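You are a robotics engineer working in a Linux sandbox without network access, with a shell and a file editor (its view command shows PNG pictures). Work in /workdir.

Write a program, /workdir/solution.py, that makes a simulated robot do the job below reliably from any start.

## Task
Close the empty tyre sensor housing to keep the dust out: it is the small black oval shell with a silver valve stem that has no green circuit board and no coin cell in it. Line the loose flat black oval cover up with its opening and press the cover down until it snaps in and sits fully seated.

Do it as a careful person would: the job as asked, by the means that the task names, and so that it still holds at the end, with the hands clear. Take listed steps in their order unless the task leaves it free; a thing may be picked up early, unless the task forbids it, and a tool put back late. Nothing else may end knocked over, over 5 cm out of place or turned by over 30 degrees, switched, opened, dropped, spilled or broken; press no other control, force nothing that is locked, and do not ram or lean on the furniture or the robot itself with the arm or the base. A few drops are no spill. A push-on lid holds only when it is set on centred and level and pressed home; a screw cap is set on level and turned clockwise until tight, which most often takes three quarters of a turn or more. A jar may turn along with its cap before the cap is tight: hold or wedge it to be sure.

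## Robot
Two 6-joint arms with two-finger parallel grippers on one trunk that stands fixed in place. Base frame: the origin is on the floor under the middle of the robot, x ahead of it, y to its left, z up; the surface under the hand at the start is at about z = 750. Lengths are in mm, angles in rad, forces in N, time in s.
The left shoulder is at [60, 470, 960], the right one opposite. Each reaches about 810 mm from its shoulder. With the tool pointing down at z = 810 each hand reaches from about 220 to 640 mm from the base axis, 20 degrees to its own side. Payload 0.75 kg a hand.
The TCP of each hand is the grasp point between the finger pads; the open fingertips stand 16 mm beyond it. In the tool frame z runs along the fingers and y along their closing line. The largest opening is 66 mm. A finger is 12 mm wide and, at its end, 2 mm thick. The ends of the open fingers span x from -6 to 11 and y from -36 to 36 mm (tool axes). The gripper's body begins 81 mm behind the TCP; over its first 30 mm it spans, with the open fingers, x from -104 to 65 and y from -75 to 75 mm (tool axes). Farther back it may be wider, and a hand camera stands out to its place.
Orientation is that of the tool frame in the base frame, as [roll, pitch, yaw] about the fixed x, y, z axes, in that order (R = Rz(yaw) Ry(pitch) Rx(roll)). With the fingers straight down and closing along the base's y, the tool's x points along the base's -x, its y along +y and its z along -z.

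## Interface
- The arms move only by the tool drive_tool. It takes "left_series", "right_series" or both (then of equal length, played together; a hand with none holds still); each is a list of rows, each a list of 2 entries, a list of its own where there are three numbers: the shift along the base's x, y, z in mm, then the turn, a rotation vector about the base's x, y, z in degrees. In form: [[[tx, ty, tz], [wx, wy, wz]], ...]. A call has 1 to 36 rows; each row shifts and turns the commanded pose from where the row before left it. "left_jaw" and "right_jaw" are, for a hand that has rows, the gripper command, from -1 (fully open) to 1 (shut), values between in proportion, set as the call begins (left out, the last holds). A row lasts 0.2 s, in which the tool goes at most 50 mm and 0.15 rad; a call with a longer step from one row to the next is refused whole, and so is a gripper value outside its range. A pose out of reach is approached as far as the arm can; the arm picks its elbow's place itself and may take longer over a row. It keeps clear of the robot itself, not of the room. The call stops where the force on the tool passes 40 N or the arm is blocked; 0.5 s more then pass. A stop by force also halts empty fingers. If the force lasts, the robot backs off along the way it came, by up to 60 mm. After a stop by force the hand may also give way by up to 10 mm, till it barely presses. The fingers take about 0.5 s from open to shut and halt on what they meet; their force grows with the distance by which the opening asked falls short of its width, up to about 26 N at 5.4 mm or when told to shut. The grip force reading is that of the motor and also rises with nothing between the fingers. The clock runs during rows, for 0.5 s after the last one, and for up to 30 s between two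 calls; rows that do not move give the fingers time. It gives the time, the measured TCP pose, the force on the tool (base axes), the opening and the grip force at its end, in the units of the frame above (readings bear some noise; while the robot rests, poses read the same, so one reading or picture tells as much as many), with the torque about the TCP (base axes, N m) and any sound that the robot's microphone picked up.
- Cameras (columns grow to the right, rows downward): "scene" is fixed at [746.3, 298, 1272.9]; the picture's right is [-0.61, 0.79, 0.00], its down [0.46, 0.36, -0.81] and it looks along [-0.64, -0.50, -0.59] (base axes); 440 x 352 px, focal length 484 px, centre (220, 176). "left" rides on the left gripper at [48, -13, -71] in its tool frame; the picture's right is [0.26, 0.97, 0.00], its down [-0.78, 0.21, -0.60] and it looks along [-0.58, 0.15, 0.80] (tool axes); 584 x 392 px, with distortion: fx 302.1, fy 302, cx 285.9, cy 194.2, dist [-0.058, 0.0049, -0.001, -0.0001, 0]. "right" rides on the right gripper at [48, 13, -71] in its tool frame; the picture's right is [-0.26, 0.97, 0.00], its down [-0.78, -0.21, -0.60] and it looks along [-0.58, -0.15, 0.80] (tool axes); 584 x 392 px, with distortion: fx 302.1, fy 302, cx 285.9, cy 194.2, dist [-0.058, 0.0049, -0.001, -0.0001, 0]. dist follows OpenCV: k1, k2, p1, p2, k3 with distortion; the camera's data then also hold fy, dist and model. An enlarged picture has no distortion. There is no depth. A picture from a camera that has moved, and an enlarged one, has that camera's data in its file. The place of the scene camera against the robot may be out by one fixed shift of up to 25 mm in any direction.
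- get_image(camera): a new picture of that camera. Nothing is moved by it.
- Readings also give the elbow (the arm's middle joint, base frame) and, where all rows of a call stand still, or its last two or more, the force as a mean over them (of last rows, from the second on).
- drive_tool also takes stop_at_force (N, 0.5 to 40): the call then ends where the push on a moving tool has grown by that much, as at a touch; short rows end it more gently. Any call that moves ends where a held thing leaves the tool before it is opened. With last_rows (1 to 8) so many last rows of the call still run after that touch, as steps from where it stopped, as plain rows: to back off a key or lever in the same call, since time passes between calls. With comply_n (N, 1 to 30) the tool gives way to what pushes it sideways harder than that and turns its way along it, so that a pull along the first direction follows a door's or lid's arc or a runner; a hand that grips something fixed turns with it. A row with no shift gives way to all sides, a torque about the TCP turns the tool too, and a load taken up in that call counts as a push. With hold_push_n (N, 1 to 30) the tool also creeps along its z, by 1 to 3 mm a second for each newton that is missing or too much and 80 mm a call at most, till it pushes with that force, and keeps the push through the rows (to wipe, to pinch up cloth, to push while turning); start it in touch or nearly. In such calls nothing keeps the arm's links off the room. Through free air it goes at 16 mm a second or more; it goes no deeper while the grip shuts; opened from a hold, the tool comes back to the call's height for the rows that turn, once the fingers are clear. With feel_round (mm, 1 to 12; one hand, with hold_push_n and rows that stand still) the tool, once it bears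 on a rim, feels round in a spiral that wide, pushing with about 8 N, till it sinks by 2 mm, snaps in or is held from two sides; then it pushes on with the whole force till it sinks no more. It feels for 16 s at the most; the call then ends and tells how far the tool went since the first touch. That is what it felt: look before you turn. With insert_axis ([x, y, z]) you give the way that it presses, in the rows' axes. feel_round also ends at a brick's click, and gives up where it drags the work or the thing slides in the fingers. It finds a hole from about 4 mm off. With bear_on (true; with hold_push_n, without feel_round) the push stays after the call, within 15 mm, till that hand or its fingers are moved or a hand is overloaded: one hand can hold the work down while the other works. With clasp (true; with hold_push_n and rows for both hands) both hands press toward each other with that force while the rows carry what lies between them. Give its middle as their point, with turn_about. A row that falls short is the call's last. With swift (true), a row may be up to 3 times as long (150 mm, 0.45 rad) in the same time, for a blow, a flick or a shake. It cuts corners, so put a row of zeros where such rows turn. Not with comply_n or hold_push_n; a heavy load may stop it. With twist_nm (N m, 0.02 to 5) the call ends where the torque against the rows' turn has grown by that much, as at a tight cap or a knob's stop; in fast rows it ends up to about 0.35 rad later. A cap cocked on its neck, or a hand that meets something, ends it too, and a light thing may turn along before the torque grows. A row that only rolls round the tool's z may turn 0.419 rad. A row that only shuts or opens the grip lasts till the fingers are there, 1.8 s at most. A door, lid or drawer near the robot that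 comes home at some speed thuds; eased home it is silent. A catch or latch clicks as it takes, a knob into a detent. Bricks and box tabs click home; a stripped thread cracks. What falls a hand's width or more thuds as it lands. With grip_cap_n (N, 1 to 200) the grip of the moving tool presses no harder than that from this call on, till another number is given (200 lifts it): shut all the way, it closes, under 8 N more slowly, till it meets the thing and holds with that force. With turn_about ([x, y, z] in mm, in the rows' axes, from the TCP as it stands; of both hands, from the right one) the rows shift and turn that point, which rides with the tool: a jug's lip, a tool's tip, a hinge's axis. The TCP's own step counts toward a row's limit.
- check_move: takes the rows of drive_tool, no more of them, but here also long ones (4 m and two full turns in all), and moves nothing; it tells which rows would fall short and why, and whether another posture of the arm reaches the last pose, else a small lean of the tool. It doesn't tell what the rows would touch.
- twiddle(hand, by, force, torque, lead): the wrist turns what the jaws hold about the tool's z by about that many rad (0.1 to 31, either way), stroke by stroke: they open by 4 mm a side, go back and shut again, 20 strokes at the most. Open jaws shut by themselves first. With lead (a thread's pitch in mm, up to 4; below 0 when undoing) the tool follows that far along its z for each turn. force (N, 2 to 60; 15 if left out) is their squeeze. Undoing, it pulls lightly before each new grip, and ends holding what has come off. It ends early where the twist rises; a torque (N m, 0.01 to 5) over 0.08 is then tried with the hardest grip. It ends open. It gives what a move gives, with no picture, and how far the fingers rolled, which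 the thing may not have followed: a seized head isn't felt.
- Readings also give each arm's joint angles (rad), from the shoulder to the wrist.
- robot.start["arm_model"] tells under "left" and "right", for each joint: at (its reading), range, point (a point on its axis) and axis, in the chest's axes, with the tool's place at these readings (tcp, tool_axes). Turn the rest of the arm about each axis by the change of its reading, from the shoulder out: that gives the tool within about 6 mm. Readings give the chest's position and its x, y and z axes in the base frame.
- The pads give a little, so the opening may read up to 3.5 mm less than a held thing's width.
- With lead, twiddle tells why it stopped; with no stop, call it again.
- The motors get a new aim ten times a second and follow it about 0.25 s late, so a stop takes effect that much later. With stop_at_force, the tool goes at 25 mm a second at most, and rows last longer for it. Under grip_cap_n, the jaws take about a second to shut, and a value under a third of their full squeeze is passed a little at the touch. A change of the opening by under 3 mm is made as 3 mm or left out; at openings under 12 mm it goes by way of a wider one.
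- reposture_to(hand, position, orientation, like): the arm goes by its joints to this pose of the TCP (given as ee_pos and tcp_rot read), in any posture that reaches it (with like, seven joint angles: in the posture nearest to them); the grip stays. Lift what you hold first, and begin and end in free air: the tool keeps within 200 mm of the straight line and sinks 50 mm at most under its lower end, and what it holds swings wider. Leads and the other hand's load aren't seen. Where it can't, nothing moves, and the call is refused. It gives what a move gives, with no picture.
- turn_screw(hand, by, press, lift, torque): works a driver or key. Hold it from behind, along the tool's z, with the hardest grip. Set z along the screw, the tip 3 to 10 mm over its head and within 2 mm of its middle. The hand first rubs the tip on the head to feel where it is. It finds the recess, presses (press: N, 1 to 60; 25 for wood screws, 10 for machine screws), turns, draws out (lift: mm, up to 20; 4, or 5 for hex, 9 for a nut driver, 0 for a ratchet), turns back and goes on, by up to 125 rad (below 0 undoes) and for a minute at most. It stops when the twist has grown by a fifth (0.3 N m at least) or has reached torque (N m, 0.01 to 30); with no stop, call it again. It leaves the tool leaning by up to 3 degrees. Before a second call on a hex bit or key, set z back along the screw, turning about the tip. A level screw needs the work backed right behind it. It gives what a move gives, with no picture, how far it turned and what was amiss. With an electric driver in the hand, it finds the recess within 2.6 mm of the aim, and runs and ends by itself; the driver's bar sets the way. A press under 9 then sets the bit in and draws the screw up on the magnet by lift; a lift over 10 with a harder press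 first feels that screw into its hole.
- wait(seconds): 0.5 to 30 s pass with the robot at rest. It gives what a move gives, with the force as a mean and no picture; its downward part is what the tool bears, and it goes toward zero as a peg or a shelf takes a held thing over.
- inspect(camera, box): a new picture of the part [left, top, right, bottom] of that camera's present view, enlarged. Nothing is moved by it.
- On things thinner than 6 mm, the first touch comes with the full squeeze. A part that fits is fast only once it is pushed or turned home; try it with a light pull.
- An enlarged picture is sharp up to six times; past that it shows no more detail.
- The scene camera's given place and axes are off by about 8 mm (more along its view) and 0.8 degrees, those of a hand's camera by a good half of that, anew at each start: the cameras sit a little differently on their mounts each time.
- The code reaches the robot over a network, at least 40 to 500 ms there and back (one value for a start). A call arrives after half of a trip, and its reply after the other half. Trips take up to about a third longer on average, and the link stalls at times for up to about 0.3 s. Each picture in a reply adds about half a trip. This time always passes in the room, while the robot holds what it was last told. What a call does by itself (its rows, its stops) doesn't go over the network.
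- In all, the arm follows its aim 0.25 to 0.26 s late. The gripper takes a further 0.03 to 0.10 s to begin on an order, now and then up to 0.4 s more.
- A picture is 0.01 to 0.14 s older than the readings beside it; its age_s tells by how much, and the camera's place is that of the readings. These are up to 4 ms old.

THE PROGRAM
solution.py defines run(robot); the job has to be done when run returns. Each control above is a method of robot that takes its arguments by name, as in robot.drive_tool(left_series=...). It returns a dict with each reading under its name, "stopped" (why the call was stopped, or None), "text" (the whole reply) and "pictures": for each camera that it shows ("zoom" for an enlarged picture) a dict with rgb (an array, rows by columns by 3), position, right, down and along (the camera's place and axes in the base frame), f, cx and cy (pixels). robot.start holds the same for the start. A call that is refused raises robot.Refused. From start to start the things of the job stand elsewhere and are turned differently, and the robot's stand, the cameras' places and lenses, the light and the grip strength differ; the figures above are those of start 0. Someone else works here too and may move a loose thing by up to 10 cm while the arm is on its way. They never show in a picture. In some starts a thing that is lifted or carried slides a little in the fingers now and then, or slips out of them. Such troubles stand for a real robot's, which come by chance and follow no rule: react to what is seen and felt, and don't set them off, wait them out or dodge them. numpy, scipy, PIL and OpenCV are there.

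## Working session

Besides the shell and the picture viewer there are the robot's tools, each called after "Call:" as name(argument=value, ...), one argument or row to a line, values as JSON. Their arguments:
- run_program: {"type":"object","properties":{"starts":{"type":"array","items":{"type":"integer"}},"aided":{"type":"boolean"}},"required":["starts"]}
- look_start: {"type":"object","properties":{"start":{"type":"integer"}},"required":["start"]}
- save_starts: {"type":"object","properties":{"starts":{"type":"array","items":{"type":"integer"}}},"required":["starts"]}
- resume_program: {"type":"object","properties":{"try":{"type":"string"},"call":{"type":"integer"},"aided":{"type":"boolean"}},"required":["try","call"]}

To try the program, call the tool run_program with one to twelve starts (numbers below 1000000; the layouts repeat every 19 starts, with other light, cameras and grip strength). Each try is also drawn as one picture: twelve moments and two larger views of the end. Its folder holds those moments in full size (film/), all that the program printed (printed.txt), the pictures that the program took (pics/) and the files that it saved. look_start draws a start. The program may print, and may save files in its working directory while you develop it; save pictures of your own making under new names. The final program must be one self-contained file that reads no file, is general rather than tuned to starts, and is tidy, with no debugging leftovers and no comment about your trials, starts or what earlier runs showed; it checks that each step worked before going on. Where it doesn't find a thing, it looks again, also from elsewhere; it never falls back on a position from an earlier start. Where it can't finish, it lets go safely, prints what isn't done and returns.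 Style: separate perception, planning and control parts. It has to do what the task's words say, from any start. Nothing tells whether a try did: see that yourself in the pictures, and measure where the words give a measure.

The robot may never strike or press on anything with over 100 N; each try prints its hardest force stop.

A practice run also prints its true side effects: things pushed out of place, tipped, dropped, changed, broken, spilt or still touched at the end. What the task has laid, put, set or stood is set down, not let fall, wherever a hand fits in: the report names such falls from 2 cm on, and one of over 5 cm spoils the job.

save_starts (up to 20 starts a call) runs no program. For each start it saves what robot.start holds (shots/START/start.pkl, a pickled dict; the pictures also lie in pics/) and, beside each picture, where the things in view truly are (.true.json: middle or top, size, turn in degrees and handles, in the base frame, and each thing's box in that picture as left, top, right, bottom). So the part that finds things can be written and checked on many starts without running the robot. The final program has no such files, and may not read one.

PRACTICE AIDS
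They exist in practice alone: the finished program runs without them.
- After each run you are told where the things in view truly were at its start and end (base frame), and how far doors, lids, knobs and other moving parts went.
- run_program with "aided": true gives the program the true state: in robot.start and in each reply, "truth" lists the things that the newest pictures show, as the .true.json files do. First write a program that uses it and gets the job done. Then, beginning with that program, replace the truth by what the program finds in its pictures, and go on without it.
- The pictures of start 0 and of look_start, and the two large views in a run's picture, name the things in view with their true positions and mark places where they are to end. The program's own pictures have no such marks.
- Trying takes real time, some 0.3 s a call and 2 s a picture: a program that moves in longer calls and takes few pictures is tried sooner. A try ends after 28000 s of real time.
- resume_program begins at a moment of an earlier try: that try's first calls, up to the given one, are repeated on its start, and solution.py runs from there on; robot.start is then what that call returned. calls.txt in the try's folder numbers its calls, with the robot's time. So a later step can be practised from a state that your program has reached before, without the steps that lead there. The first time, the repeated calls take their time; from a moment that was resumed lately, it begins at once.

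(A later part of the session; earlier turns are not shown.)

Call:
run_program(
  starts=[0,1,3,4,5,6,8,9,10,14,16,18],
  aided=true,
)

```text
start 0: the program ran to its end; ended at 261 s after 232 calls; force stops 0; side effects: none; picture: runs/044_start0/film.png
truly, at the start (base frame, mm): empty sensor housing middle [390.0, -135.0, 763.0], turned 67.0 degrees; valve nut middle [380.0, -127.0, 764.0], turned to 0.0 degrees (shut 0.0, open 720.0); sensor cover middle [450.0, 100.0, 751.0], turned -90.0 degrees; spares box lid middle [670.0, 176.0, 898.0], turned to -0.0 degrees (shut 0.0, open 150.0); old coin cell middle [650.0, -156.0, 753.0], turned -77.0 degrees; sensor board middle [656.0, -180.0, 753.0], turned -77.0 degrees; spares box middle [672.0, 185.0, 825.0], turned -21.0 degrees; zip bag flap middle [676.0, -56.0, 752.0], turned to -0.0 degrees (shut 0.0, open 120.0); zip bag middle [687.0, -70.0, 753.0], turned -90.0 degrees; new coin cell middle [699.0, -84.0, 753.0], turned 28.0 degrees; zip bag flap middle [716.0, -157.0, 752.0], turned to -0.0 degrees (shut 0.0, open 120.0)
truly, at the end (base frame, mm): empty sensor housing middle [389.0, -134.0, 763.0], turned 67.0 degrees; valve nut middle [378.0, -126.0, 764.0], turned to 0.0 degrees (shut 0.0, open 720.0); sensor cover middle [406.0, -142.0, 761.0], turned 67.0 degrees; bare sensor board middle [572.0, -547.0, 753.0], turned -95.0 degrees; tester button middle [600.0, -593.0, 774.0], slid to -0.0 (shut 0.0, open 2.0)
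truly, parts that move: valve nut turns from 0 (shut) to 720 (open) degrees: 0 at the start, 0 to 0 on the way, 0 at the end; spares box lid turns from 0 (shut) to 150 (open) degrees: -0 at the start, -0 to -0 on the way, -0 at the end; zip bag flap turns from 0 (shut) to 120 (open) degrees: -0 at the start, -0 to -0 on the way, -0 at the end; zip bag flap turns from 0 (shut) to 120 (open) degrees: -0 at the start, -0 to -0 on the way, -0 at the end; zip bag flap turns from 0 (shut) to 120 (open) degrees: -0 at the start, -0 to -0 on the way, -0 at the end; lamp switch slides from 0 (shut) to 12 (open) mm: 12 at the start, 12 to 12 on the way, 12 at the end; tester button slides from 0 (shut) to 2 (open) mm: -0 at the start, -0 to -0 on the way, -0 at the end; valve nut turns from 0 (shut) to 720 (open) degrees: 0 at the start, 0 to 0 on the way, 0 at the end
the right arm stopped in row 4 (right hand): the held thing left the t
DROPPED
closed True

start 1: the program ran to its end; ended at 127 s after 114 calls; force stops 0; side effects: none; picture: runs/044_start1/film.png
truly, at the start (base frame, mm): empty sensor housing middle [283.0, -98.0, 763.0], turned 52.0 degrees; valve nut middle [275.0, -88.0, 764.0], turned to 0.0 degrees (shut 0.0, open 720.0); spares box lid middle [620.0, 226.0, 898.0], turned to -0.0 degrees (shut 0.0, open 150.0); sensor cover middle [400.0, 150.0, 751.0], turned -90.0 degrees; spares box middle [622.0, 234.0, 825.0], turned -21.0 degrees; old coin cell middle [600.0, -106.0, 753.0], turned -77.0 degrees; sensor board middle [606.0, -131.0, 753.0], turned -77.0 degrees; zip bag flap middle [626.0, -6.0, 752.0], turned to -0.0 degrees (shut 0.0, open 120.0); zip bag middle [637.0, -20.0, 753.0], turned -90.0 degrees; new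 coin cell middle [649.0, -35.0, 753.0], turned 28.0 degrees; nail brush middle [490.0, 480.0, 767.0], turned -115.0 degrees; thread spool middle [664.0, 218.0, 774.0], turned -90.0 degrees; zip bag flap middle [666.0, -107.0, 752.0], turned to -0.0 degrees (shut 0.0, open 120.0); zip bag middle [675.0, -121.0, 753.0], turned -90.0 degrees; new coin cell middle [684.0, -87.0, 755.0], turned -66.0 degrees; new coin cell middle [688.0, -134.0, 753.0], turned -132.0 degrees
truly, at the end (base frame, mm): empty sensor housing middle [283.0, -98.0, 763.0], turned 52.0 degrees; lamp switch middle [283.0, 636.0, 786.0], slid to 12.0 (shut 0.0, open 12.0); nail brush middle [490.0, 480.0, 767.0], turned -115.0 degrees; valve nut middle [275.0, -88.0, 764.0], turned to 0.0 degrees (shut 0.0, open 720.0); bare sensor board middle [522.0, -497.0, 753.0], turned -95.0 degrees; sensor cover middle [320.0, -82.0, 761.0], turned -126.0 degrees; tester button middle [550.0, -543.0, 774.0], slid to -0.0 (shut 0.0, open 2.0); spares box lid middle [620.0, 226.0, 898.0], turned to -0.0 degrees (shut 0.0, open 150.0); spares box middle [622.0, 234.0, 825.0], turned -21.0 degrees; cell tester middle [600.0, -535.0, 764.0], turned -90.0 degrees; sponge middle [565.0, 620.0, 766.0]
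truly, parts that move: valve nut turns from 0 (shut) to 720 (open) degrees: 0 at the start, 0 to 0 on the way, 0 at the end; spares box lid turns from 0 (shut) to 150 (open) degrees: -0 at the start, -0 to -0 on the way, -0 at the end; zip bag flap turns from 0 (shut) to 120 (open) degrees: -0 at the start, -0 to -0 on the way, -0 at the end; zip bag flap turns from 0 (shut) to 120 (open) degrees: -0 at the start, -0 to -0 on the way, -0 at the end; lamp switch slides from 0 (shut) to 12 (open) mm: 12 at the start, 12 to 12 on the way, 12 at the end; tester button slides from 0 (shut) to 2 (open) mm: -0 at the start, -0 to -0 on the way, -0 at the end; zip bag flap turns from 0 (shut) to 120 (open) degrees: -0 at the start, -0 to -0 on the way, -0 at the end; valve nut turns from 0 (shut) to 720 (open) degrees: 0 at the start, 0 to 0 on the way, 0 at the end
DROPPED
the cover lies too near the housing
the cover lies too near the housing
the cover lies too near the housing
closed False

start 3: the program ran to its end; ended at 274 s after 260 calls; force stops 0; side effects: none; picture: runs/044_start3/film.png
truly, at the start (base frame, mm): empty sensor housing middle [376.0, -116.0, 763.0], turned 152.0 degrees; sensor cover middle [400.0, 100.0, 751.0], turned -90.0 degrees; spares box lid middle [620.0, 176.0, 898.0], turned to -0.0 degrees (shut 0.0, open 150.0); valve nut middle [367.0, -126.0, 764.0], turned to 0.0 degrees (shut 0.0, open 720.0); spares box middle [622.0, 184.0, 825.0], turned -21.0 degrees; thread spool middle [664.0, 168.0, 774.0], turned -90.0 degrees; nail brush middle [490.0, 430.0, 767.0], turned -115.0 degrees; old coin cell middle [600.0, -156.0, 753.0], turned -77.0 degrees; zip bag flap middle [626.0, -56.0, 752.0], turned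 to -0.0 degrees (shut 0.0, open 120.0); sensor board middle [606.0, -181.0, 753.0], turned -77.0 degrees; zip bag middle [637.0, -70.0, 753.0], turned -90.0 degrees; old coin cell middle [696.0, -13.0, 755.0], turned -83.0 degrees; new coin cell middle [649.0, -85.0, 753.0], turned 28.0 degrees; open tyre sensor middle [716.0, -24.0, 763.0], turned -83.0 degrees; sensor board middle [699.0, -38.0, 755.0], turned -83.0 degrees; zip bag flap middle [666.0, -157.0, 752.0], turned to -0.0 degrees (shut 0.0, open 120.0)
truly, at the end (base frame, mm): empty sensor housing middle [379.0, -124.0, 763.0], turned 152.0 degrees; lamp switch middle [283.0, 586.0, 786.0], slid to 12.0 (shut 0.0, open 12.0); nail brush middle [490.0, 430.0, 767.0], turned -115.0 degrees; valve nut middle [370.0, -133.0, 764.0], turned to -0.0 degrees (shut 0.0, open 720.0); sensor cover middle [393.0, -105.0, 761.0], turned 160.0 degrees; bare sensor board middle [522.0, -547.0, 753.0], turned -95.0 degrees; sponge middle [565.0, 570.0, 766.0]; spares box lid middle [620.0, 176.0, 898.0], turned to -0.0 degrees (shut 0.0, open 150.0); marker pen middle [490.0, 680.0, 759.0], turned -15.0 degrees; spares box middle [622.0, 184.0, 825.0], turned -21.0 degrees; cell tester middle [600.0, -585.0, 764.0], turned -90.0 degrees
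truly, parts that move: spares box lid turns from 0 (shut) to 150 (open) degrees: -0 at the start, -0 to -0 on the way, -0 at the end; valve nut turns from 0 (shut) to 720 (open) degrees: 0 at the start, 0 to 0 on the way, -0 at the end; zip bag flap turns from 0 (shut) to 120 (open) degrees: -0 at the start, -0 to -0 on the way, -0 at the end; zip bag flap turns from 0 (shut) to 120 (open) degrees: -0 at the start, -0 to -0 on the way, -0 at the end; lamp switch slides from 0 (shut) to 12 (open) mm: 12 at the start, 12 to 12 on the way, 12 at the end; tester button slides from 0 (shut) to 2 (open) mm: -0 at the start, -0 to -0 on the way, -0 at the end; zip bag flap turns from 0 (shut) to 120 (open) degrees: -0 at the start, -0 to -0 on the way, -0 at the end; valve nut turns from 0 (shut) to 720 (open) degrees: 0 at the start, 0 to 0 on the way, 0 at the end
DROPPED
the fingers missed the cover
the housing was not found
the housing was not found
closed False

start 4: the program ran to its end; ended at 139 s after 118 calls; force stops 0; side effects: none; picture: runs/044_start4/film.png
truly, at the start (base frame, mm): empty sensor housing middle [381.0, -95.0, 763.0], turned -102.0 degrees; sensor cover middle [400.0, 100.0, 751.0], turned -90.0 degrees; spares box lid middle [620.0, 176.0, 898.0], turned to -0.0 degrees (shut 0.0, open 150.0); spares box middle [622.0, 184.0, 825.0], turned -21.0 degrees; valve nut middle [393.0, -101.0, 764.0], turned to 0.0 degrees (shut 0.0, open 720.0); old coin cell middle [600.0, -156.0, 753.0], turned -77.0 degrees; zip bag flap middle [626.0, -56.0, 752.0], turned to -0.0 degrees (shut 0.0, open 120.0); sensor board middle [606.0, -181.0, 753.0], turned -77.0 degrees; zip bag middle [637.0, -70.0, 753.0], turned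 -90.0 degrees; old coin cell middle [696.0, -13.0, 755.0], turned -83.0 degrees; new coin cell middle [649.0, -85.0, 753.0], turned 28.0 degrees; open tyre sensor middle [716.0, -24.0, 763.0], turned -83.0 degrees; sensor board middle [699.0, -38.0, 755.0], turned -83.0 degrees
truly, at the end (base frame, mm): empty sensor housing middle [381.0, -95.0, 763.0], turned -103.0 degrees; nail brush middle [490.0, 430.0, 767.0], turned -115.0 degrees; valve nut middle [393.0, -102.0, 764.0], turned to 0.0 degrees (shut 0.0, open 720.0); bare sensor board middle [522.0, -547.0, 753.0], turned -95.0 degrees; sensor cover middle [351.0, -55.0, 760.0], turned -74.0 degrees; sponge middle [565.0, 570.0, 766.0]; spares box lid middle [620.0, 176.0, 898.0], turned to -0.0 degrees (shut 0.0, open 150.0); marker pen middle [490.0, 680.0, 759.0], turned -15.0 degrees; spares box middle [622.0, 184.0, 825.0], turned -21.0 degrees
truly, parts that move: spares box lid turns from 0 (shut) to 150 (open) degrees: -0 at the start, -0 to -0 on the way, -0 at the end; valve nut turns from 0 (shut) to 720 (open) degrees: 0 at the start, 0 to 0 on the way, 0 at the end; zip bag flap turns from 0 (shut) to 120 (open) degrees: -0 at the start, -0 to -0 on the way, -0 at the end; lamp switch slides from 0 (shut) to 12 (open) mm: 12 at the start, 12 to 12 on the way, 12 at the end; tester button slides from 0 (shut) to 2 (open) mm: -0 at the start, -0 to -0 on the way, -0 at the end; valve nut turns from 0 (shut) to 720 (open) degrees: 0 at the start, 0 to 0 on the way, 0 at the end; valve nut turns from 0 (shut) to 720 (open) degrees: 0 at the start, 0 to 0 on the way, 0 at the end; zip bag flap turns from 0 (shut) to 120 (open) degrees: -0 at the start, -0 to -0 on the way, -0 at the end
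DROPPED
the cover lies too near the housing
the cover lies too near the housing
the cover lies too near the housing
closed False

start 5: the program ran to its end; ended at 125 s after 107 calls; force stops 0; side effects: none; picture: runs/044_start5/film.png
truly, at the start (base frame, mm): empty sensor housing middle [326.0, 21.0, 763.0], turned 22.0 degrees; valve nut middle [324.0, 34.0, 764.0], turned to 0.0 degrees (shut 0.0, open 720.0); sensor cover middle [450.0, 100.0, 751.0], turned -90.0 degrees; nail brush middle [540.0, 430.0, 767.0], turned -115.0 degrees; spares box lid middle [670.0, 176.0, 898.0], turned to -0.0 degrees (shut 0.0, open 150.0); spares box middle [672.0, 184.0, 825.0], turned -21.0 degrees; old coin cell middle [650.0, -156.0, 753.0], turned -77.0 degrees; sensor board middle [656.0, -181.0, 753.0], turned -77.0 degrees; zip bag flap middle [676.0, -56.0, 752.0], turned to -0.0 degrees (shut 0.0, open 120.0); zip bag middle [687.0, -70.0, 753.0], turned -90.0 degrees; sponge middle [615.0, 570.0, 766.0]; new coin cell middle [699.0, -85.0, 753.0], turned 28.0 degrees
truly, at the end (base frame, mm): empty sensor housing middle [326.0, 21.0, 763.0], turned 22.0 degrees; nail brush middle [540.0, 430.0, 767.0], turned -115.0 degrees; valve nut middle [324.0, 34.0, 764.0], turned to 0.0 degrees (shut 0.0, open 720.0); bare sensor board middle [572.0, -547.0, 753.0], turned -95.0 degrees; sensor cover middle [378.0, 21.0, 759.0], turned 22.0 degrees; tester button middle [600.0, -593.0, 774.0], slid to -0.0 (shut 0.0, open 2.0)
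truly, parts that move: valve nut turns from 0 (shut) to 720 (open) degrees: 0 at the start, 0 to 0 on the way, 0 at the end; spares box lid turns from 0 (shut) to 150 (open) degrees: -0 at the start, -0 to -0 on the way, -0 at the end; zip bag flap turns from 0 (shut) to 120 (open) degrees: -0 at the start, -0 to -0 on the way, -0 at the end; lamp switch slides from 0 (shut) to 12 (open) mm: 12 at the start, 12 to 12 on the way, 12 at the end; tester button slides from 0 (shut) to 2 (open) mm: -0 at the start, -0 to -0 on the way, -0 at the end; valve nut turns from 0 (shut) to 720 (open) degrees: 0 at the start, 0 to 0 on the way, 0 at the end; valve nut turns from 0 (shut) to 720 (open) degrees: 0 at the start, 0 to 0 on the way, 0 at the end; zip bag flap turns from 0 (shut) to 120 (open) degrees: -0 at the start, -0 to -0 on the way, -0 at the end
DROPPED
the cover lies too near the housing
the cover lies too near the housing
the cover lies too near the housing
closed False

start 6: the program ran to its end; ended at 290 s after 206 calls; force stops 0; side effects: none; picture: runs/044_start6/film.png
truly, at the start (base frame, mm): empty sensor housing middle [364.0, -33.0, 763.0], turned 93.0 degrees; valve nut middle [351.0, -31.0, 764.0], turned to 0.0 degrees (shut 0.0, open 720.0); sensor cover middle [400.0, 150.0, 751.0], turned -90.0 degrees; spares box lid middle [620.0, 226.0, 898.0], turned to -0.0 degrees (shut 0.0, open 150.0); spares box middle [622.0, 234.0, 825.0], turned -21.0 degrees; old coin cell middle [600.0, -106.0, 753.0], turned -77.0 degrees; sensor board middle [606.0, -131.0, 753.0], turned -77.0 degrees; zip bag flap middle [626.0, -6.0, 752.0], turned to -0.0 degrees (shut 0.0, open 120.0); zip bag middle [637.0, -20.0,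 753.0], turned -90.0 degrees; new coin cell middle [649.0, -35.0, 753.0], turned 28.0 degrees; thread spool middle [664.0, 218.0, 774.0], turned -90.0 degrees; nail brush middle [490.0, 480.0, 767.0], turned -115.0 degrees; zip bag flap middle [666.0, -107.0, 752.0], turned to -0.0 degrees (shut 0.0, open 120.0); new coin cell middle [684.0, -87.0, 755.0], turned -66.0 degrees; zip bag middle [675.0, -121.0, 753.0], turned -90.0 degrees; zip bag middle [699.0, -73.0, 755.0], turned -90.0 degrees
truly, at the end (base frame, mm): empty sensor housing middle [365.0, -32.0, 763.0], turned 94.0 degrees; nail brush middle [490.0, 480.0, 767.0], turned -115.0 degrees; bare sensor board middle [522.0, -497.0, 753.0], turned -95.0 degrees; tester button middle [550.0, -543.0, 774.0], slid to -0.0 (shut 0.0, open 2.0); spares box lid middle [620.0, 226.0, 898.0], turned to -0.0 degrees (shut 0.0, open 150.0); new coin cell middle [511.0, -602.0, 753.0], turned -50.0 degrees; valve nut middle [352.0, -29.0, 764.0], turned to 0.0 degrees (shut 0.0, open 720.0); spares box middle [622.0, 234.0, 825.0], turned -21.0 degrees; sensor cover middle [399.0, -35.0, 762.0], turned -19.0 degrees; cell tester middle [600.0, -535.0, 764.0], turned -90.0 degrees; sponge middle [565.0, 620.0, 766.0]; reader switch middle [559.0, -630.0, 777.0], slid to 0.0 (shut 0.0, open 12.0)
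truly, parts that move: valve nut turns from 0 (shut) to 720 (open) degrees: 0 at the start, 0 to 0 on the way, 0 at the end; spares box lid turns from 0 (shut) to 150 (open) degrees: -0 at the start, -0 to -0 on the way, -0 at the end; zip bag flap turns from 0 (shut) to 120 (open) degrees: -0 at the start, -0 to -0 on the way, -0 at the end; zip bag flap turns from 0 (shut) to 120 (open) degrees: -0 at the start, -0 to -0 on the way, -0 at the end; lamp switch slides from 0 (shut) to 12 (open) mm: 12 at the start, 12 to 12 on the way, 12 at the end; tester button slides from 0 (shut) to 2 (open) mm: -0 at the start, -0 to -0 on the way, -0 at the end; reader switch slides from 0 (shut) to 12 (open) mm: 0 at the start, 0 to 0 on the way, 0 at the end; valve nut turns from 0 (shut) to 720 (open) degrees: 0 at the start, 0 to 0 on the way, 0 at the end
DROPPED
the cover lies too near the housing
the fingers missed the cover
the fingers missed the cover
closed False

start 8: the program ran to its end; ended at 249 s after 177 calls; force stops 0; side effects: none; picture: runs/044_start8/film.png
truly, at the start (base frame, mm): empty sensor housing middle [342.0, -159.0, 763.0], turned 59.0 degrees; sensor cover middle [400.0, 50.0, 751.0], turned -90.0 degrees; spares box lid middle [620.0, 126.0, 898.0], turned to -0.0 degrees (shut 0.0, open 150.0); spares box middle [622.0, 134.0, 825.0], turned -21.0 degrees; valve nut middle [332.0, -150.0, 764.0], turned to 0.0 degrees (shut 0.0, open 720.0); nail brush middle [490.0, 380.0, 767.0], turned -115.0 degrees; old coin cell middle [600.0, -206.0, 753.0], turned -77.0 degrees; sensor board middle [606.0, -231.0, 753.0], turned -77.0 degrees; zip bag flap middle [626.0, -106.0, 752.0], turned to -0.0 degrees (shut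 0.0, open 120.0); zip bag middle [637.0, -120.0, 753.0], turned -90.0 degrees; old coin cell middle [696.0, -63.0, 755.0], turned -83.0 degrees; new coin cell middle [649.0, -135.0, 753.0], turned 28.0 degrees; open tyre sensor middle [716.0, -74.0, 763.0], turned -83.0 degrees; sensor board middle [699.0, -88.0, 755.0], turned -83.0 degrees; zip bag flap middle [666.0, -207.0, 752.0], turned to -0.0 degrees (shut 0.0, open 120.0); zip bag middle [675.0, -221.0, 753.0], turned -90.0 degrees
truly, at the end (base frame, mm): empty sensor housing middle [341.0, -159.0, 763.0], turned 60.0 degrees; lamp switch middle [283.0, 536.0, 786.0], slid to 12.0 (shut 0.0, open 12.0); nail brush middle [490.0, 380.0, 767.0], turned -115.0 degrees; valve nut middle [332.0, -149.0, 764.0], turned to 0.0 degrees (shut 0.0, open 720.0); sensor cover middle [384.0, -183.0, 751.0], turned -123.0 degrees; sponge middle [565.0, 520.0, 766.0]; marker pen middle [490.0, 630.0, 759.0], turned -15.0 degrees; bare sensor board middle [522.0, -597.0, 753.0], turned -95.0 degrees; sensor board middle [606.0, -231.0, 753.0], turned -77.0 degrees; old coin cell middle [600.0, -206.0, 753.0], turned -77.0 degrees; spares box lid middle [620.0, 126.0, 898.0], turned to -0.0 degrees (shut 0.0, open 150.0)
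truly, parts that move: spares box lid turns from 0 (shut) to 150 (open) degrees: -0 at the start, -0 to -0 on the way, -0 at the end; valve nut turns from 0 (shut) to 720 (open) degrees: 0 at the start, 0 to 0 on the way, 0 at the end; zip bag flap turns from 0 (shut) to 120 (open) degrees: -0 at the start, -0 to -0 on the way, -0 at the end; zip bag flap turns from 0 (shut) to 120 (open) degrees: -0 at the start, -0 to -0 on the way, -0 at the end; lamp switch slides from 0 (shut) to 12 (open) mm: 12 at the start, 12 to 12 on the way, 12 at the end; zip bag flap turns from 0 (shut) to 120 (open) degrees: -0 at the start, -0 to -0 on the way, -0 at the end; tester button slides from 0 (shut) to 2 (open) mm: -0 at the start, -0 to -0 on the way, -0 at the end; valve nut turns from 0 (shut) to 720 (open) degrees: 0 at the start, 0 to 0 on the way, 0 at the end
DROPPED
the right arm fell short
the cover lies too near the housing
the cover lies too near the housing
closed False

start 9: the program ran to its end; ended at 220 s after 179 calls; force stops 0; side effects: none; picture: runs/044_start9/film.png
truly, at the start (base frame, mm): empty sensor housing middle [376.0, -121.0, 763.0], turned -171.0 degrees; valve nut middle [375.0, -134.0, 764.0], turned to 0.0 degrees (shut 0.0, open 720.0); sensor cover middle [400.0, 150.0, 751.0], turned -90.0 degrees; spares box lid middle [620.0, 226.0, 898.0], turned to -0.0 degrees (shut 0.0, open 150.0); sensor board middle [606.0, -131.0, 753.0], turned -77.0 degrees; old coin cell middle [600.0, -106.0, 753.0], turned -77.0 degrees; spares box middle [622.0, 234.0, 825.0], turned -21.0 degrees; zip bag flap middle [666.0, -107.0, 752.0], turned to -0.0 degrees (shut 0.0, open 120.0); zip bag middle [675.0, -121.0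, 753.0], turned -90.0 degrees; new coin cell middle [688.0, -134.0, 753.0], turned -132.0 degrees; new coin cell middle [684.0, -87.0, 755.0], turned -66.0 degrees; zip bag middle [699.0, -73.0, 755.0], turned -90.0 degrees; bare sensor board middle [522.0, -497.0, 753.0], turned -95.0 degrees; zip bag flap middle [710.0, -61.0, 755.0], turned to -0.0 degrees (shut 0.0, open 120.0); thread spool middle [664.0, 218.0, 774.0], turned -90.0 degrees; zip bag middle [730.0, -133.0, 753.0], turned -90.0 degrees
truly, at the end (base frame, mm): empty sensor housing middle [376.0, -121.0, 763.0], turned -171.0 degrees; valve nut middle [375.0, -134.0, 764.0], turned to 0.0 degrees (shut 0.0, open 720.0); bare sensor board middle [522.0, -497.0, 753.0], turned -95.0 degrees; sensor cover middle [387.0, -89.0, 762.0], turned -145.0 degrees; tester button middle [550.0, -543.0, 774.0], slid to -0.0 (shut 0.0, open 2.0); spares box lid middle [620.0, 226.0, 898.0], turned to -0.0 degrees (shut 0.0, open 150.0); spares box middle [622.0, 234.0, 825.0], turned -21.0 degrees; cell tester middle [600.0, -535.0, 764.0], turned -90.0 degrees
truly, parts that move: valve nut turns from 0 (shut) to 720 (open) degrees: 0 at the start, 0 to 0 on the way, 0 at the end; spares box lid turns from 0 (shut) to 150 (open) degrees: -0 at the start, -0 to -0 on the way, -0 at the end; zip bag flap turns from 0 (shut) to 120 (open) degrees: -0 at the start, -0 to -0 on the way, -0 at the end; zip bag flap turns from 0 (shut) to 120 (open) degrees: -0 at the start, -0 to -0 on the way, -0 at the end; lamp switch slides from 0 (shut) to 12 (open) mm: 12 at the start, 12 to 12 on the way, 12 at the end; tester button slides from 0 (shut) to 2 (open) mm: -0 at the start, -0 to -0 on the way, -0 at the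 end; zip bag flap turns from 0 (shut) to 120 (open) degrees: -0 at the start, -0 to -0 on the way, -0 at the end; valve nut turns from 0 (shut) to 720 (open) degrees: 0 at the start, 0 to 0 on the way, 0 at the end
the left arm stopped in row 4 (left hand): the held thing left the too
the fingers missed the cover
the right arm stopped in row 4 (right hand): the held thing left the t
the right arm stopped in row 11 (right hand): the held thing left the 
closed False

start 10: the program ran to its end; ended at 281 s after 215 calls; force stops 0; side effects: none; picture: runs/044_start10/film.png
truly, at the start (base frame, mm): empty sensor housing middle [334.0, 29.0, 763.0], turned -104.0 degrees; valve nut middle [345.0, 23.0, 764.0], turned to 0.0 degrees (shut 0.0, open 720.0); sensor cover middle [400.0, 100.0, 751.0], turned -90.0 degrees; spares box lid middle [620.0, 176.0, 898.0], turned to -0.0 degrees (shut 0.0, open 150.0); nail brush middle [490.0, 430.0, 767.0], turned -115.0 degrees; spares box middle [622.0, 184.0, 825.0], turned -21.0 degrees; thread spool middle [629.0, 203.0, 774.0], turned -90.0 degrees; old coin cell middle [600.0, -156.0, 753.0], turned -77.0 degrees; zip bag flap middle [626.0, -56.0, 752.0], turned to -0.0 degrees (shut 0.0, open 120.0); sensor board middle [606.0, -181.0, 753.0], turned -77.0 degrees; zip bag middle [637.0, -70.0, 753.0], turned -90.0 degrees; new coin cell middle [649.0, -85.0, 753.0], turned 28.0 degrees; sponge middle [565.0, 570.0, 766.0]; zip bag flap middle [666.0, -157.0, 752.0], turned to -0.0 degrees (shut 0.0, open 120.0); old coin cell middle [696.0, -13.0, 755.0], turned -83.0 degrees; new coin cell middle [684.0, -137.0, 755.0], turned -66.0 degrees
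truly, at the end (base frame, mm): empty sensor housing middle [334.0, 29.0, 763.0], turned -104.0 degrees; nail brush middle [490.0, 430.0, 767.0], turned -115.0 degrees; bare sensor board middle [522.0, -547.0, 753.0], turned -95.0 degrees; sponge middle [565.0, 570.0, 766.0]; sensor cover middle [315.0, 34.0, 761.0], turned 76.0 degrees; tester button middle [550.0, -593.0, 774.0], slid to -0.0 (shut 0.0, open 2.0); spares box lid middle [620.0, 176.0, 898.0], turned to -0.0 degrees (shut 0.0, open 150.0); valve nut middle [345.0, 23.0, 764.0], turned to 0.0 degrees (shut 0.0, open 720.0); new coin cell middle [511.0, -652.0, 753.0], turned -50.0 degrees; marker pen middle [490.0, 680.0, 759.0], turned -15.0 degrees; spares box middle [622.0, 184.0, 825.0], turned -21.0 degrees
truly, parts that move: valve nut turns from 0 (shut) to 720 (open) degrees: 0 at the start, 0 to 0 on the way, 0 at the end; spares box lid turns from 0 (shut) to 150 (open) degrees: -0 at the start, -0 to -0 on the way, -0 at the end; zip bag flap turns from 0 (shut) to 120 (open) degrees: -0 at the start, -0 to -0 on the way, -0 at the end; zip bag flap turns from 0 (shut) to 120 (open) degrees: -0 at the start, -0 to -0 on the way, -0 at the end; lamp switch slides from 0 (shut) to 12 (open) mm: 12 at the start, 12 to 12 on the way, 12 at the end; tester button slides from 0 (shut) to 2 (open) mm: -0 at the start, -0 to -0 on the way, -0 at the end; zip bag flap turns from 0 (shut) to 120 (open) degrees: -0 at the start, -0 to -0 on the way, -0 at the end; valve nut turns from 0 (shut) to 720 (open) degrees: 0 at the start, 0 to 0 on the way, 0 at the end
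DROPPED
the left arm stopped in row 4 (left hand): the held thing left the too
closed True

start 14: the program ran to its end; ended at 212 s after 177 calls; force stops 0; side effects: none; picture: runs/044_start14/film.png
truly, at the start (base frame, mm): empty sensor housing middle [423.0, -122.0, 763.0], turned -167.0 degrees; valve nut middle [423.0, -135.0, 764.0], turned to 0.0 degrees (shut 0.0, open 720.0); sensor cover middle [400.0, 100.0, 751.0], turned -90.0 degrees; spares box lid middle [620.0, 176.0, 898.0], turned to -0.0 degrees (shut 0.0, open 150.0); old coin cell middle [600.0, -156.0, 753.0], turned -77.0 degrees; sensor board middle [606.0, -180.0, 753.0], turned -77.0 degrees; spares box middle [622.0, 185.0, 825.0], turned -21.0 degrees; zip bag flap middle [626.0, -56.0, 752.0], turned to -0.0 degrees (shut 0.0, open 120.0); zip bag flap middle [666.0, -157.0, 752.0], turned to -0.0 degrees (shut 0.0, open 120.0); new coin cell middle [649.0, -84.0, 753.0], turned 28.0 degrees; zip bag middle [637.0, -70.0, 753.0], turned -90.0 degrees; zip bag middle [675.0, -171.0, 753.0], turned -90.0 degrees; nail brush middle [490.0, 430.0, 767.0], turned -115.0 degrees; new coin cell middle [684.0, -137.0, 755.0], turned -65.0 degrees; thread spool middle [664.0, 168.0, 774.0], turned -90.0 degrees; new coin cell middle [688.0, -184.0, 753.0], turned -132.0 degrees
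truly, at the end (base frame, mm): empty sensor housing middle [424.0, -121.0, 763.0], turned -167.0 degrees; nail brush middle [490.0, 430.0, 767.0], turned -115.0 degrees; valve nut middle [423.0, -134.0, 764.0], turned to 0.0 degrees (shut 0.0, open 720.0); sensor cover middle [419.0, -103.0, 761.0], turned -166.0 degrees; bare sensor board middle [522.0, -547.0, 753.0], turned -95.0 degrees; tester button middle [550.0, -593.0, 774.0], slid to -0.0 (shut 0.0, open 2.0); sponge middle [565.0, 570.0, 766.0]; spares box lid middle [620.0, 176.0, 898.0], turned to -0.0 degrees (shut 0.0, open 150.0); new coin cell middle [511.0, -652.0, 753.0], turned -50.0 degrees; spares box middle [622.0, 185.0, 825.0], turned -21.0 degrees
truly, parts that move: valve nut turns from 0 (shut) to 720 (open) degrees: 0 at the start, 0 to 0 on the way, 0 at the end; spares box lid turns from 0 (shut) to 150 (open) degrees: -0 at the start, -0 to -0 on the way, -0 at the end; zip bag flap turns from 0 (shut) to 120 (open) degrees: -0 at the start, -0 to -0 on the way, -0 at the end; zip bag flap turns from 0 (shut) to 120 (open) degrees: -0 at the start, -0 to -0 on the way, -0 at the end; zip bag flap turns from 0 (shut) to 120 (open) degrees: -0 at the start, -0 to -0 on the way, -0 at the end; lamp switch slides from 0 (shut) to 12 (open) mm: 12 at the start, 12 to 12 on the way, 12 at the end; tester button slides from 0 (shut) to 2 (open) mm: -0 at the start, -0 to -0 on the way, -0 at the end; zip bag flap turns from 0 (shut) to 120 (open) degrees: -0 at the start, -0 to -0 on the way, -0 at the end
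DROPPED
closed True

start 16: the program ran to its end; ended at 196 s after 182 calls; force stops 0; side effects: cover tipped; picture: runs/044_start16/film.png
truly, at the start (base frame, mm): empty sensor housing middle [370.0, -152.0, 763.0], turned -121.0 degrees; valve nut middle [380.0, -161.0, 764.0], turned to 0.0 degrees (shut 0.0, open 720.0); sensor cover middle [400.0, 50.0, 751.0], turned -90.0 degrees; old coin cell middle [600.0, -206.0, 753.0], turned -77.0 degrees; sensor board middle [606.0, -230.0, 753.0], turned -77.0 degrees; spares box lid middle [620.0, 126.0, 898.0], turned to -0.0 degrees (shut 0.0, open 150.0); zip bag flap middle [666.0, -207.0, 752.0], turned to -0.0 degrees (shut 0.0, open 120.0); new coin cell middle [649.0, -134.0, 753.0], turned 28.0 degrees; zip bag middle [675.0, -221.0, 753.0], turned -90.0 degrees; spares box middle [622.0, 135.0, 825.0], turned -21.0 degrees; new coin cell middle [688.0, -234.0, 753.0], turned -132.0 degrees; new coin cell middle [684.0, -187.0, 755.0], turned -65.0 degrees; zip bag middle [699.0, -173.0, 755.0], turned -90.0 degrees; zip bag flap middle [710.0, -161.0, 755.0], turned to -0.0 degrees (shut 0.0, open 120.0); zip bag middle [730.0, -233.0, 753.0], turned -90.0 degrees; nail brush middle [490.0, 380.0, 767.0], turned -115.0 degrees
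truly, at the end (base frame, mm): empty sensor housing middle [365.0, -150.0, 763.0], turned -126.0 degrees; lamp switch middle [283.0, 536.0, 786.0], slid to 12.0 (shut 0.0, open 12.0); nail brush middle [490.0, 380.0, 767.0], turned -115.0 degrees; valve nut middle [373.0, -160.0, 764.0], turned to 0.0 degrees (shut 0.0, open 720.0); sensor cover middle [380.0, -145.0, 766.0], turned -36.0 degrees; sponge middle [565.0, 520.0, 766.0]; marker pen middle [490.0, 630.0, 759.0], turned -15.0 degrees; bare sensor board middle [522.0, -597.0, 753.0], turned -95.0 degrees; spares box lid middle [620.0, 126.0, 898.0], turned to -0.0 degrees (shut 0.0, open 150.0)
truly, parts that move: valve nut turns from 0 (shut) to 720 (open) degrees: 0 at the start, 0 to 0 on the way, 0 at the end; spares box lid turns from 0 (shut) to 150 (open) degrees: -0 at the start, -0 to -0 on the way, -0 at the end; zip bag flap turns from 0 (shut) to 120 (open) degrees: -0 at the start, -0 to -0 on the way, -0 at the end; zip bag flap turns from 0 (shut) to 120 (open) degrees: -0 at the start, -0 to -0 on the way, -0 at the end; lamp switch slides from 0 (shut) to 12 (open) mm: 12 at the start, 12 to 12 on the way, 12 at the end; tester button slides from 0 (shut) to 2 (open) mm: -0 at the start, -0 to -0 on the way, -0 at the end; valve nut turns from 0 (shut) to 720 (open) degrees: 0 at the start, 0 to 0 on the way, 0 at the end; valve nut turns from 0 (shut) to 720 (open) degrees: 0 at the start, 0 to 0 on the way, 0 at the end
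DROPPED
the cover at the housing is not where it was
the cover at the housing is not where it was
the cover was not found
closed False

start 18: the program ran to its end; ended at 320 s after 240 calls; force stops 0; side effects: none; picture: runs/044_start18/film.png
truly, at the start (base frame, mm): empty sensor housing middle [397.0, -160.0, 763.0], turned -141.0 degrees; valve nut middle [403.0, -172.0, 764.0], turned to 0.0 degrees (shut 0.0, open 720.0); sensor cover middle [400.0, 100.0, 751.0], turned -90.0 degrees; old coin cell middle [600.0, -156.0, 753.0], turned -77.0 degrees; sensor board middle [606.0, -181.0, 753.0], turned -77.0 degrees; spares box lid middle [620.0, 176.0, 898.0], turned to -0.0 degrees (shut 0.0, open 150.0); zip bag flap middle [666.0, -157.0, 752.0], turned to -0.0 degrees (shut 0.0, open 120.0); new coin cell middle [649.0, -85.0, 753.0], turned 28.0 degrees; zip bag middle [675.0, -171.0, 753.0], turned -90.0 degrees; new coin cell middle [684.0, -137.0, 755.0], turned -66.0 degrees; new coin cell middle [688.0, -184.0, 753.0], turned -132.0 degrees; spares box middle [622.0, 184.0, 825.0], turned -21.0 degrees; zip bag middle [699.0, -123.0, 755.0], turned -90.0 degrees; zip bag flap middle [710.0, -111.0, 755.0], turned to -0.0 degrees (shut 0.0, open 120.0)
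truly, at the end (base frame, mm): empty sensor housing middle [398.0, -159.0, 763.0], turned -145.0 degrees; nail brush middle [490.0, 430.0, 767.0], turned -115.0 degrees; valve nut middle [402.0, -172.0, 764.0], turned to 0.0 degrees (shut 0.0, open 720.0); sensor cover middle [411.0, -128.0, 762.0], turned -145.0 degrees; bare sensor board middle [522.0, -547.0, 753.0], turned -95.0 degrees; tester button middle [550.0, -593.0, 774.0], slid to -0.0 (shut 0.0, open 2.0); sponge middle [565.0, 570.0, 766.0]; spares box lid middle [620.0, 176.0, 898.0], turned to -0.0 degrees (shut 0.0, open 150.0); marker pen middle [490.0, 680.0, 759.0], turned -15.0 degrees; spares box middle [622.0, 184.0, 825.0], turned -21.0 degrees; cell tester middle [600.0, -585.0, 764.0], turned -90.0 degrees
truly, parts that move: valve nut turns from 0 (shut) to 720 (open) degrees: 0 at the start, 0 to 0 on the way, 0 at the end; spares box lid turns from 0 (shut) to 150 (open) degrees: -0 at the start, -0 to -0 on the way, -0 at the end; zip bag flap turns from 0 (shut) to 120 (open) degrees: -0 at the start, -0 to -0 on the way, -0 at the end; zip bag flap turns from 0 (shut) to 120 (open) degrees: -0 at the start, -0 to -0 on the way, -0 at the end; zip bag flap turns from 0 (shut) to 120 (open) degrees: -0 at the start, -0 to -0 on the way, -0 at the end; lamp switch slides from 0 (shut) to 12 (open) mm: 12 at the start, 12 to 12 on the way, 12 at the end; tester button slides from 0 (shut) to 2 (open) mm: -0 at the start, -0 to -0 on the way, -0 at the end; valve nut turns from 0 (shut) to 720 (open) degrees: 0 at the start, 0 to 0 on the way, 0 at the end
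the fingers missed the cover
DROPPED
the fingers missed the cover
the cover sits badly in the fingers
closed False
```

```bash
cd /workdir && ls && cat mk.sh lg.sh && wc -l src/*.py && cat src/a_geom.py
```

```text
dev.py
ed.py
keep.py
lg.sh
m1.py
m2.py
m3.py
m4.py
m5.py
m6.py
m7.py
m8.py
mk.sh
mont.py
old
pics
reg.py
runs
sh.py
shots
solution.py
speck.py
specks.npy
src
start0
t1.py
t10.py
t11.py
t12.py
t13.py
t14.py
t15.py
t16.py
t17.py
t18.py
t19.py
t2.py
t20.py
t21.py
t22.py
t3.py
t4.py
t5.py
t6.py
t7.py
t8.py
t9.py
v
x1.py
x2.py
x3.py
x4.py
x5.py
x6.py
x7.py
x8.py
x9.py
xlib.py
xres.py
#!/bin/bash
cat src/[a-z]_*.py "$@" > solution.py
#!/bin/bash
# compact log
grep -vE "press_harder|withdraw|slid |truth r cover|^    travel" runs/${1/./_start}/dbg.txt | sed -E 's/np.float64//g; s/([0-9]\.[0-9]{2})[0-9]+/\1/g; s/ +/ /g' | cut -c1-${2:-170}
  137 src/a_geom.py
  360 src/b_vision.py
  107 src/c_plan.py
  253 src/d_arm.py
  363 src/e_job.py
 1220 total
"""Closes the empty tyre sensor housing with the loose cover. Lengths are in mm, angles in degrees."""

import copy
from collections import namedtuple

import cv2
import numpy as np
from scipy.spatial import cKDTree
from scipy.spatial.transform import Rotation

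# ---------------------------------------------------------------- geometry

X, Y, Z = np.eye(3)


def frame(position=(0, 0, 0), rotation=None):
    """A rigid transform as a 4 x 4 matrix."""
    result = np.eye(4)
    result[:3, 3] = position
    if rotation is not None:
        result[:3, :3] = rotation
    return result


def turn(axis, degrees):
    return frame(rotation=Rotation.from_rotvec(axis * degrees, degrees=True).as_matrix())


def shift(x=0.0, y=0.0, z=0.0):
    return frame((x, y, z))


def inverse(pose):
    return frame(-pose[:3, :3].T @ pose[:3, 3], pose[:3, :3].T)


def apply(pose, points):
    return np.asarray(points) @ pose[:3, :3].T + pose[:3, 3]


def from_vector(vector):
    """A transform from a shift and a rotation vector."""
    return frame(vector[:3], cv2.Rodrigues(np.radians(vector[3:]))[0])


def to_vector(pose):
    return np.r_[pose[:3, 3], Rotation.from_matrix(pose[:3, :3]).as_rotvec(degrees=True)]


def difference(target, current):
    """The shift and turn along the base axes from one pose to another."""
    return to_vector(frame(target[:3, 3] - current[:3, 3], target[:3, :3] @ current[:3, :3].T))


def heading(pose):
    return np.degrees(np.arctan2(pose[1, 0], pose[0, 0]))


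def upright(x, y, z, degrees):
    return shift(x, y, z) @ turn(Z, degrees)


def level(pose):
    return upright(*pose[:3, 3], heading(pose))


def span(first, second):
    """The level distance between two poses."""
    return np.hypot(*(first[:2, 3] - second[:2, 3]))


def aligned(pose, direction):
    """An oval's pose, turned end for end if need be so that its x points the given way."""
    return pose if pose[:3, 0] @ direction >= 0 else pose @ turn(Z, 180)


def oval(length, width, radius, height=0.0):
    """Points round a level rectangle with rounded corners."""
    angle = np.linspace(0, np.pi / 2, 12)
    corner = np.c_[length / 2 - radius * (1 - np.cos(angle)), width / 2 - radius * (1 - np.sin(angle))]
    ring = np.vstack([corner, corner[::-1] * [-1, 1], -corner, corner[::-1] * [1, -1]])
    return np.c_[ring, np.full(len(ring), height)]


def oval_distance(points, length, width, radius):
    """How far points lie outside such a rectangle (negative inside), seen from above."""
    beyond = np.abs(points[..., :2]) - [length / 2 - radius, width / 2 - radius]
    return np.linalg.norm(np.maximum(beyond, 0), axis=-1) + np.minimum(beyond.max(axis=-1), 0) - radius


def grid(half_x, half_y, step):
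    """Points of a level raster round the origin; columns run along x and rows along y."""
    x, y = np.meshgrid(np.arange(-half_x, half_x + step / 2, step), np.arange(-half_y, half_y + step / 2, step))
    return np.dstack([x, y, np.zeros_like(x, float)])


# ---------------------------------------------------------------- the parts and the gripper

# A part's frame lies in the middle of its top, with x along its length and z up. Its outline is a
# rounded rectangle: length, width and corner radius. The housing's valve stem points along -y.
Part = namedtuple("Part", "name outline height")
COVER = Part("cover", (65.0, 27.8, 11.1), 2.5)
RESTING_COVER = COVER._replace(name="cover at the housing")
HOUSING = Part("housing", (66.8, 29.7, 12.0), 10.7)
STEM = np.array([(x, y, z) for x in (-11, 5) for y in (-58, -14) for z in (-8, 15)], float)
TABLE_HEIGHT = 750.0

# The light specks on the housing's rim and on its floor. They show in light and shade, where its black outline doesn't.
SPECKS = np.array([
    (-31.1, -7.7, 0.0), (-30.0, -9.4, 0.1), (-28.1, -11.6, -0.1), (-20.6, -13.6, 0.1), (-18.1, -13.4, 0.0),
    (-16.9, -14.0, 0.1), (3.2, -13.7, 0.6), (16.9, -13.8, 0.7), (21.8, -13.7, 0.8), (24.8, -13.4, 0.2),
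    (26.3, -12.3, 0.1), (28.6, -10.3, 0.3), (29.4, -10.5, -0.3), (31.5, -8.0, 0.1), (30.4, -7.6, 0.6),
    (31.7, -6.0, 0.6), (31.8, -4.2, 0.6), (32.0, -0.1, 0.3), (32.3, 1.6, 0.2), (32.6, 4.1, -0.2), (30.4, 7.4, 0.4),
    (31.5, 7.9, 0.0), (30.7, 9.3, 0.3), (29.2, 9.3, 0.4), (29.3, 10.8, 0.6), (27.3, 11.1, 0.5), (26.9, 12.2, 0.7),
    (25.1, 13.0, 0.5), (23.1, 13.2, 0.3), (22.0, 13.9, 0.4), (13.9, 13.3, 0.2), (10.7, 13.7, 0.1), (4.7, 13.2, 0.1),
    (-0.2, 13.7, 0.1), (-7.3, 13.7, 0.0), (-21.6, 13.6, -0.1), (-23.7, 13.7, 0.3), (-25.4, 12.3, 0.4),
    (-28.4, 11.0, 0.3), (-29.5, 9.1, 0.3), (-31.1, 6.4, 0.2),
    (-24.9, -9.6, -7.8), (-22.7, -6.8, -8.0), (-21.3, 7.6, -8.1), (-21.1, 0.6, -7.8), (-17.0, 1.7, -8.3),
    (-17.0, -2.4, -8.0), (-16.6, 4.8, -8.1), (-15.5, 1.8, -8.2), (-15.5, -8.4, -8.2), (-13.7, -8.1, -8.2),
    (-11.7, 9.2, -8.0), (-11.4, -1.2, -7.9), (-10.9, -5.3, -8.0), (-10.6, 4.8, -8.1), (-10.1, 0.5, -8.0),
    (-9.5, -0.7, -8.0), (-9.4, -3.4, -8.1), (-8.7, -9.4, -8.0), (-7.3, -7.0, -8.2), (-6.7, -0.4, -8.0),
    (-6.2, 2.3, -8.0), (-5.8, -10.2, -7.9), (-4.0, -4.1, -8.0), (-3.7, 0.7, -8.2), (-3.5, 7.9, -8.0),
    (-2.8, -6.3, -8.1), (-2.3, 9.7, -8.0), (-2.0, -0.9, -8.0), (-1.8, -4.6, -8.2), (-1.3, 0.6, -8.1),
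    (-0.4, -5.5, -8.1), (0.3, -11.1, -8.2), (2.1, 10.6, -8.0), (2.2, -3.3, -8.0), (2.5, -0.7, -8.1), (3.2, 1.3, -8.0),
    (3.9, 6.4, -8.0), (5.3, 5.1, -8.1), (5.7, -3.2, -8.2), (6.2, 10.1, -8.1), (6.3, 5.7, -8.2), (6.6, -0.1, -8.0),
    (8.3, -8.5, -8.2), (8.4, 4.3, -8.1), (8.4, 9.8, -8.1), (9.2, -0.7, -8.1),
])

# The frame between the fingertips, in the tool frame: z up along the fingers, x toward the camera.
TIPS = shift(5.5, 0, 16) @ turn(X, 180)
FULL_OPENING = 66.0


def hull_of(part, margin=0.0):
    """The corners of a part's convex body, grown by a margin."""
    outline = np.add(part.outline, [2 * margin, 2 * margin, margin])
    return np.vstack([oval(*outline), oval(*outline, -1.5 if part is COVER else -part.height)])
```

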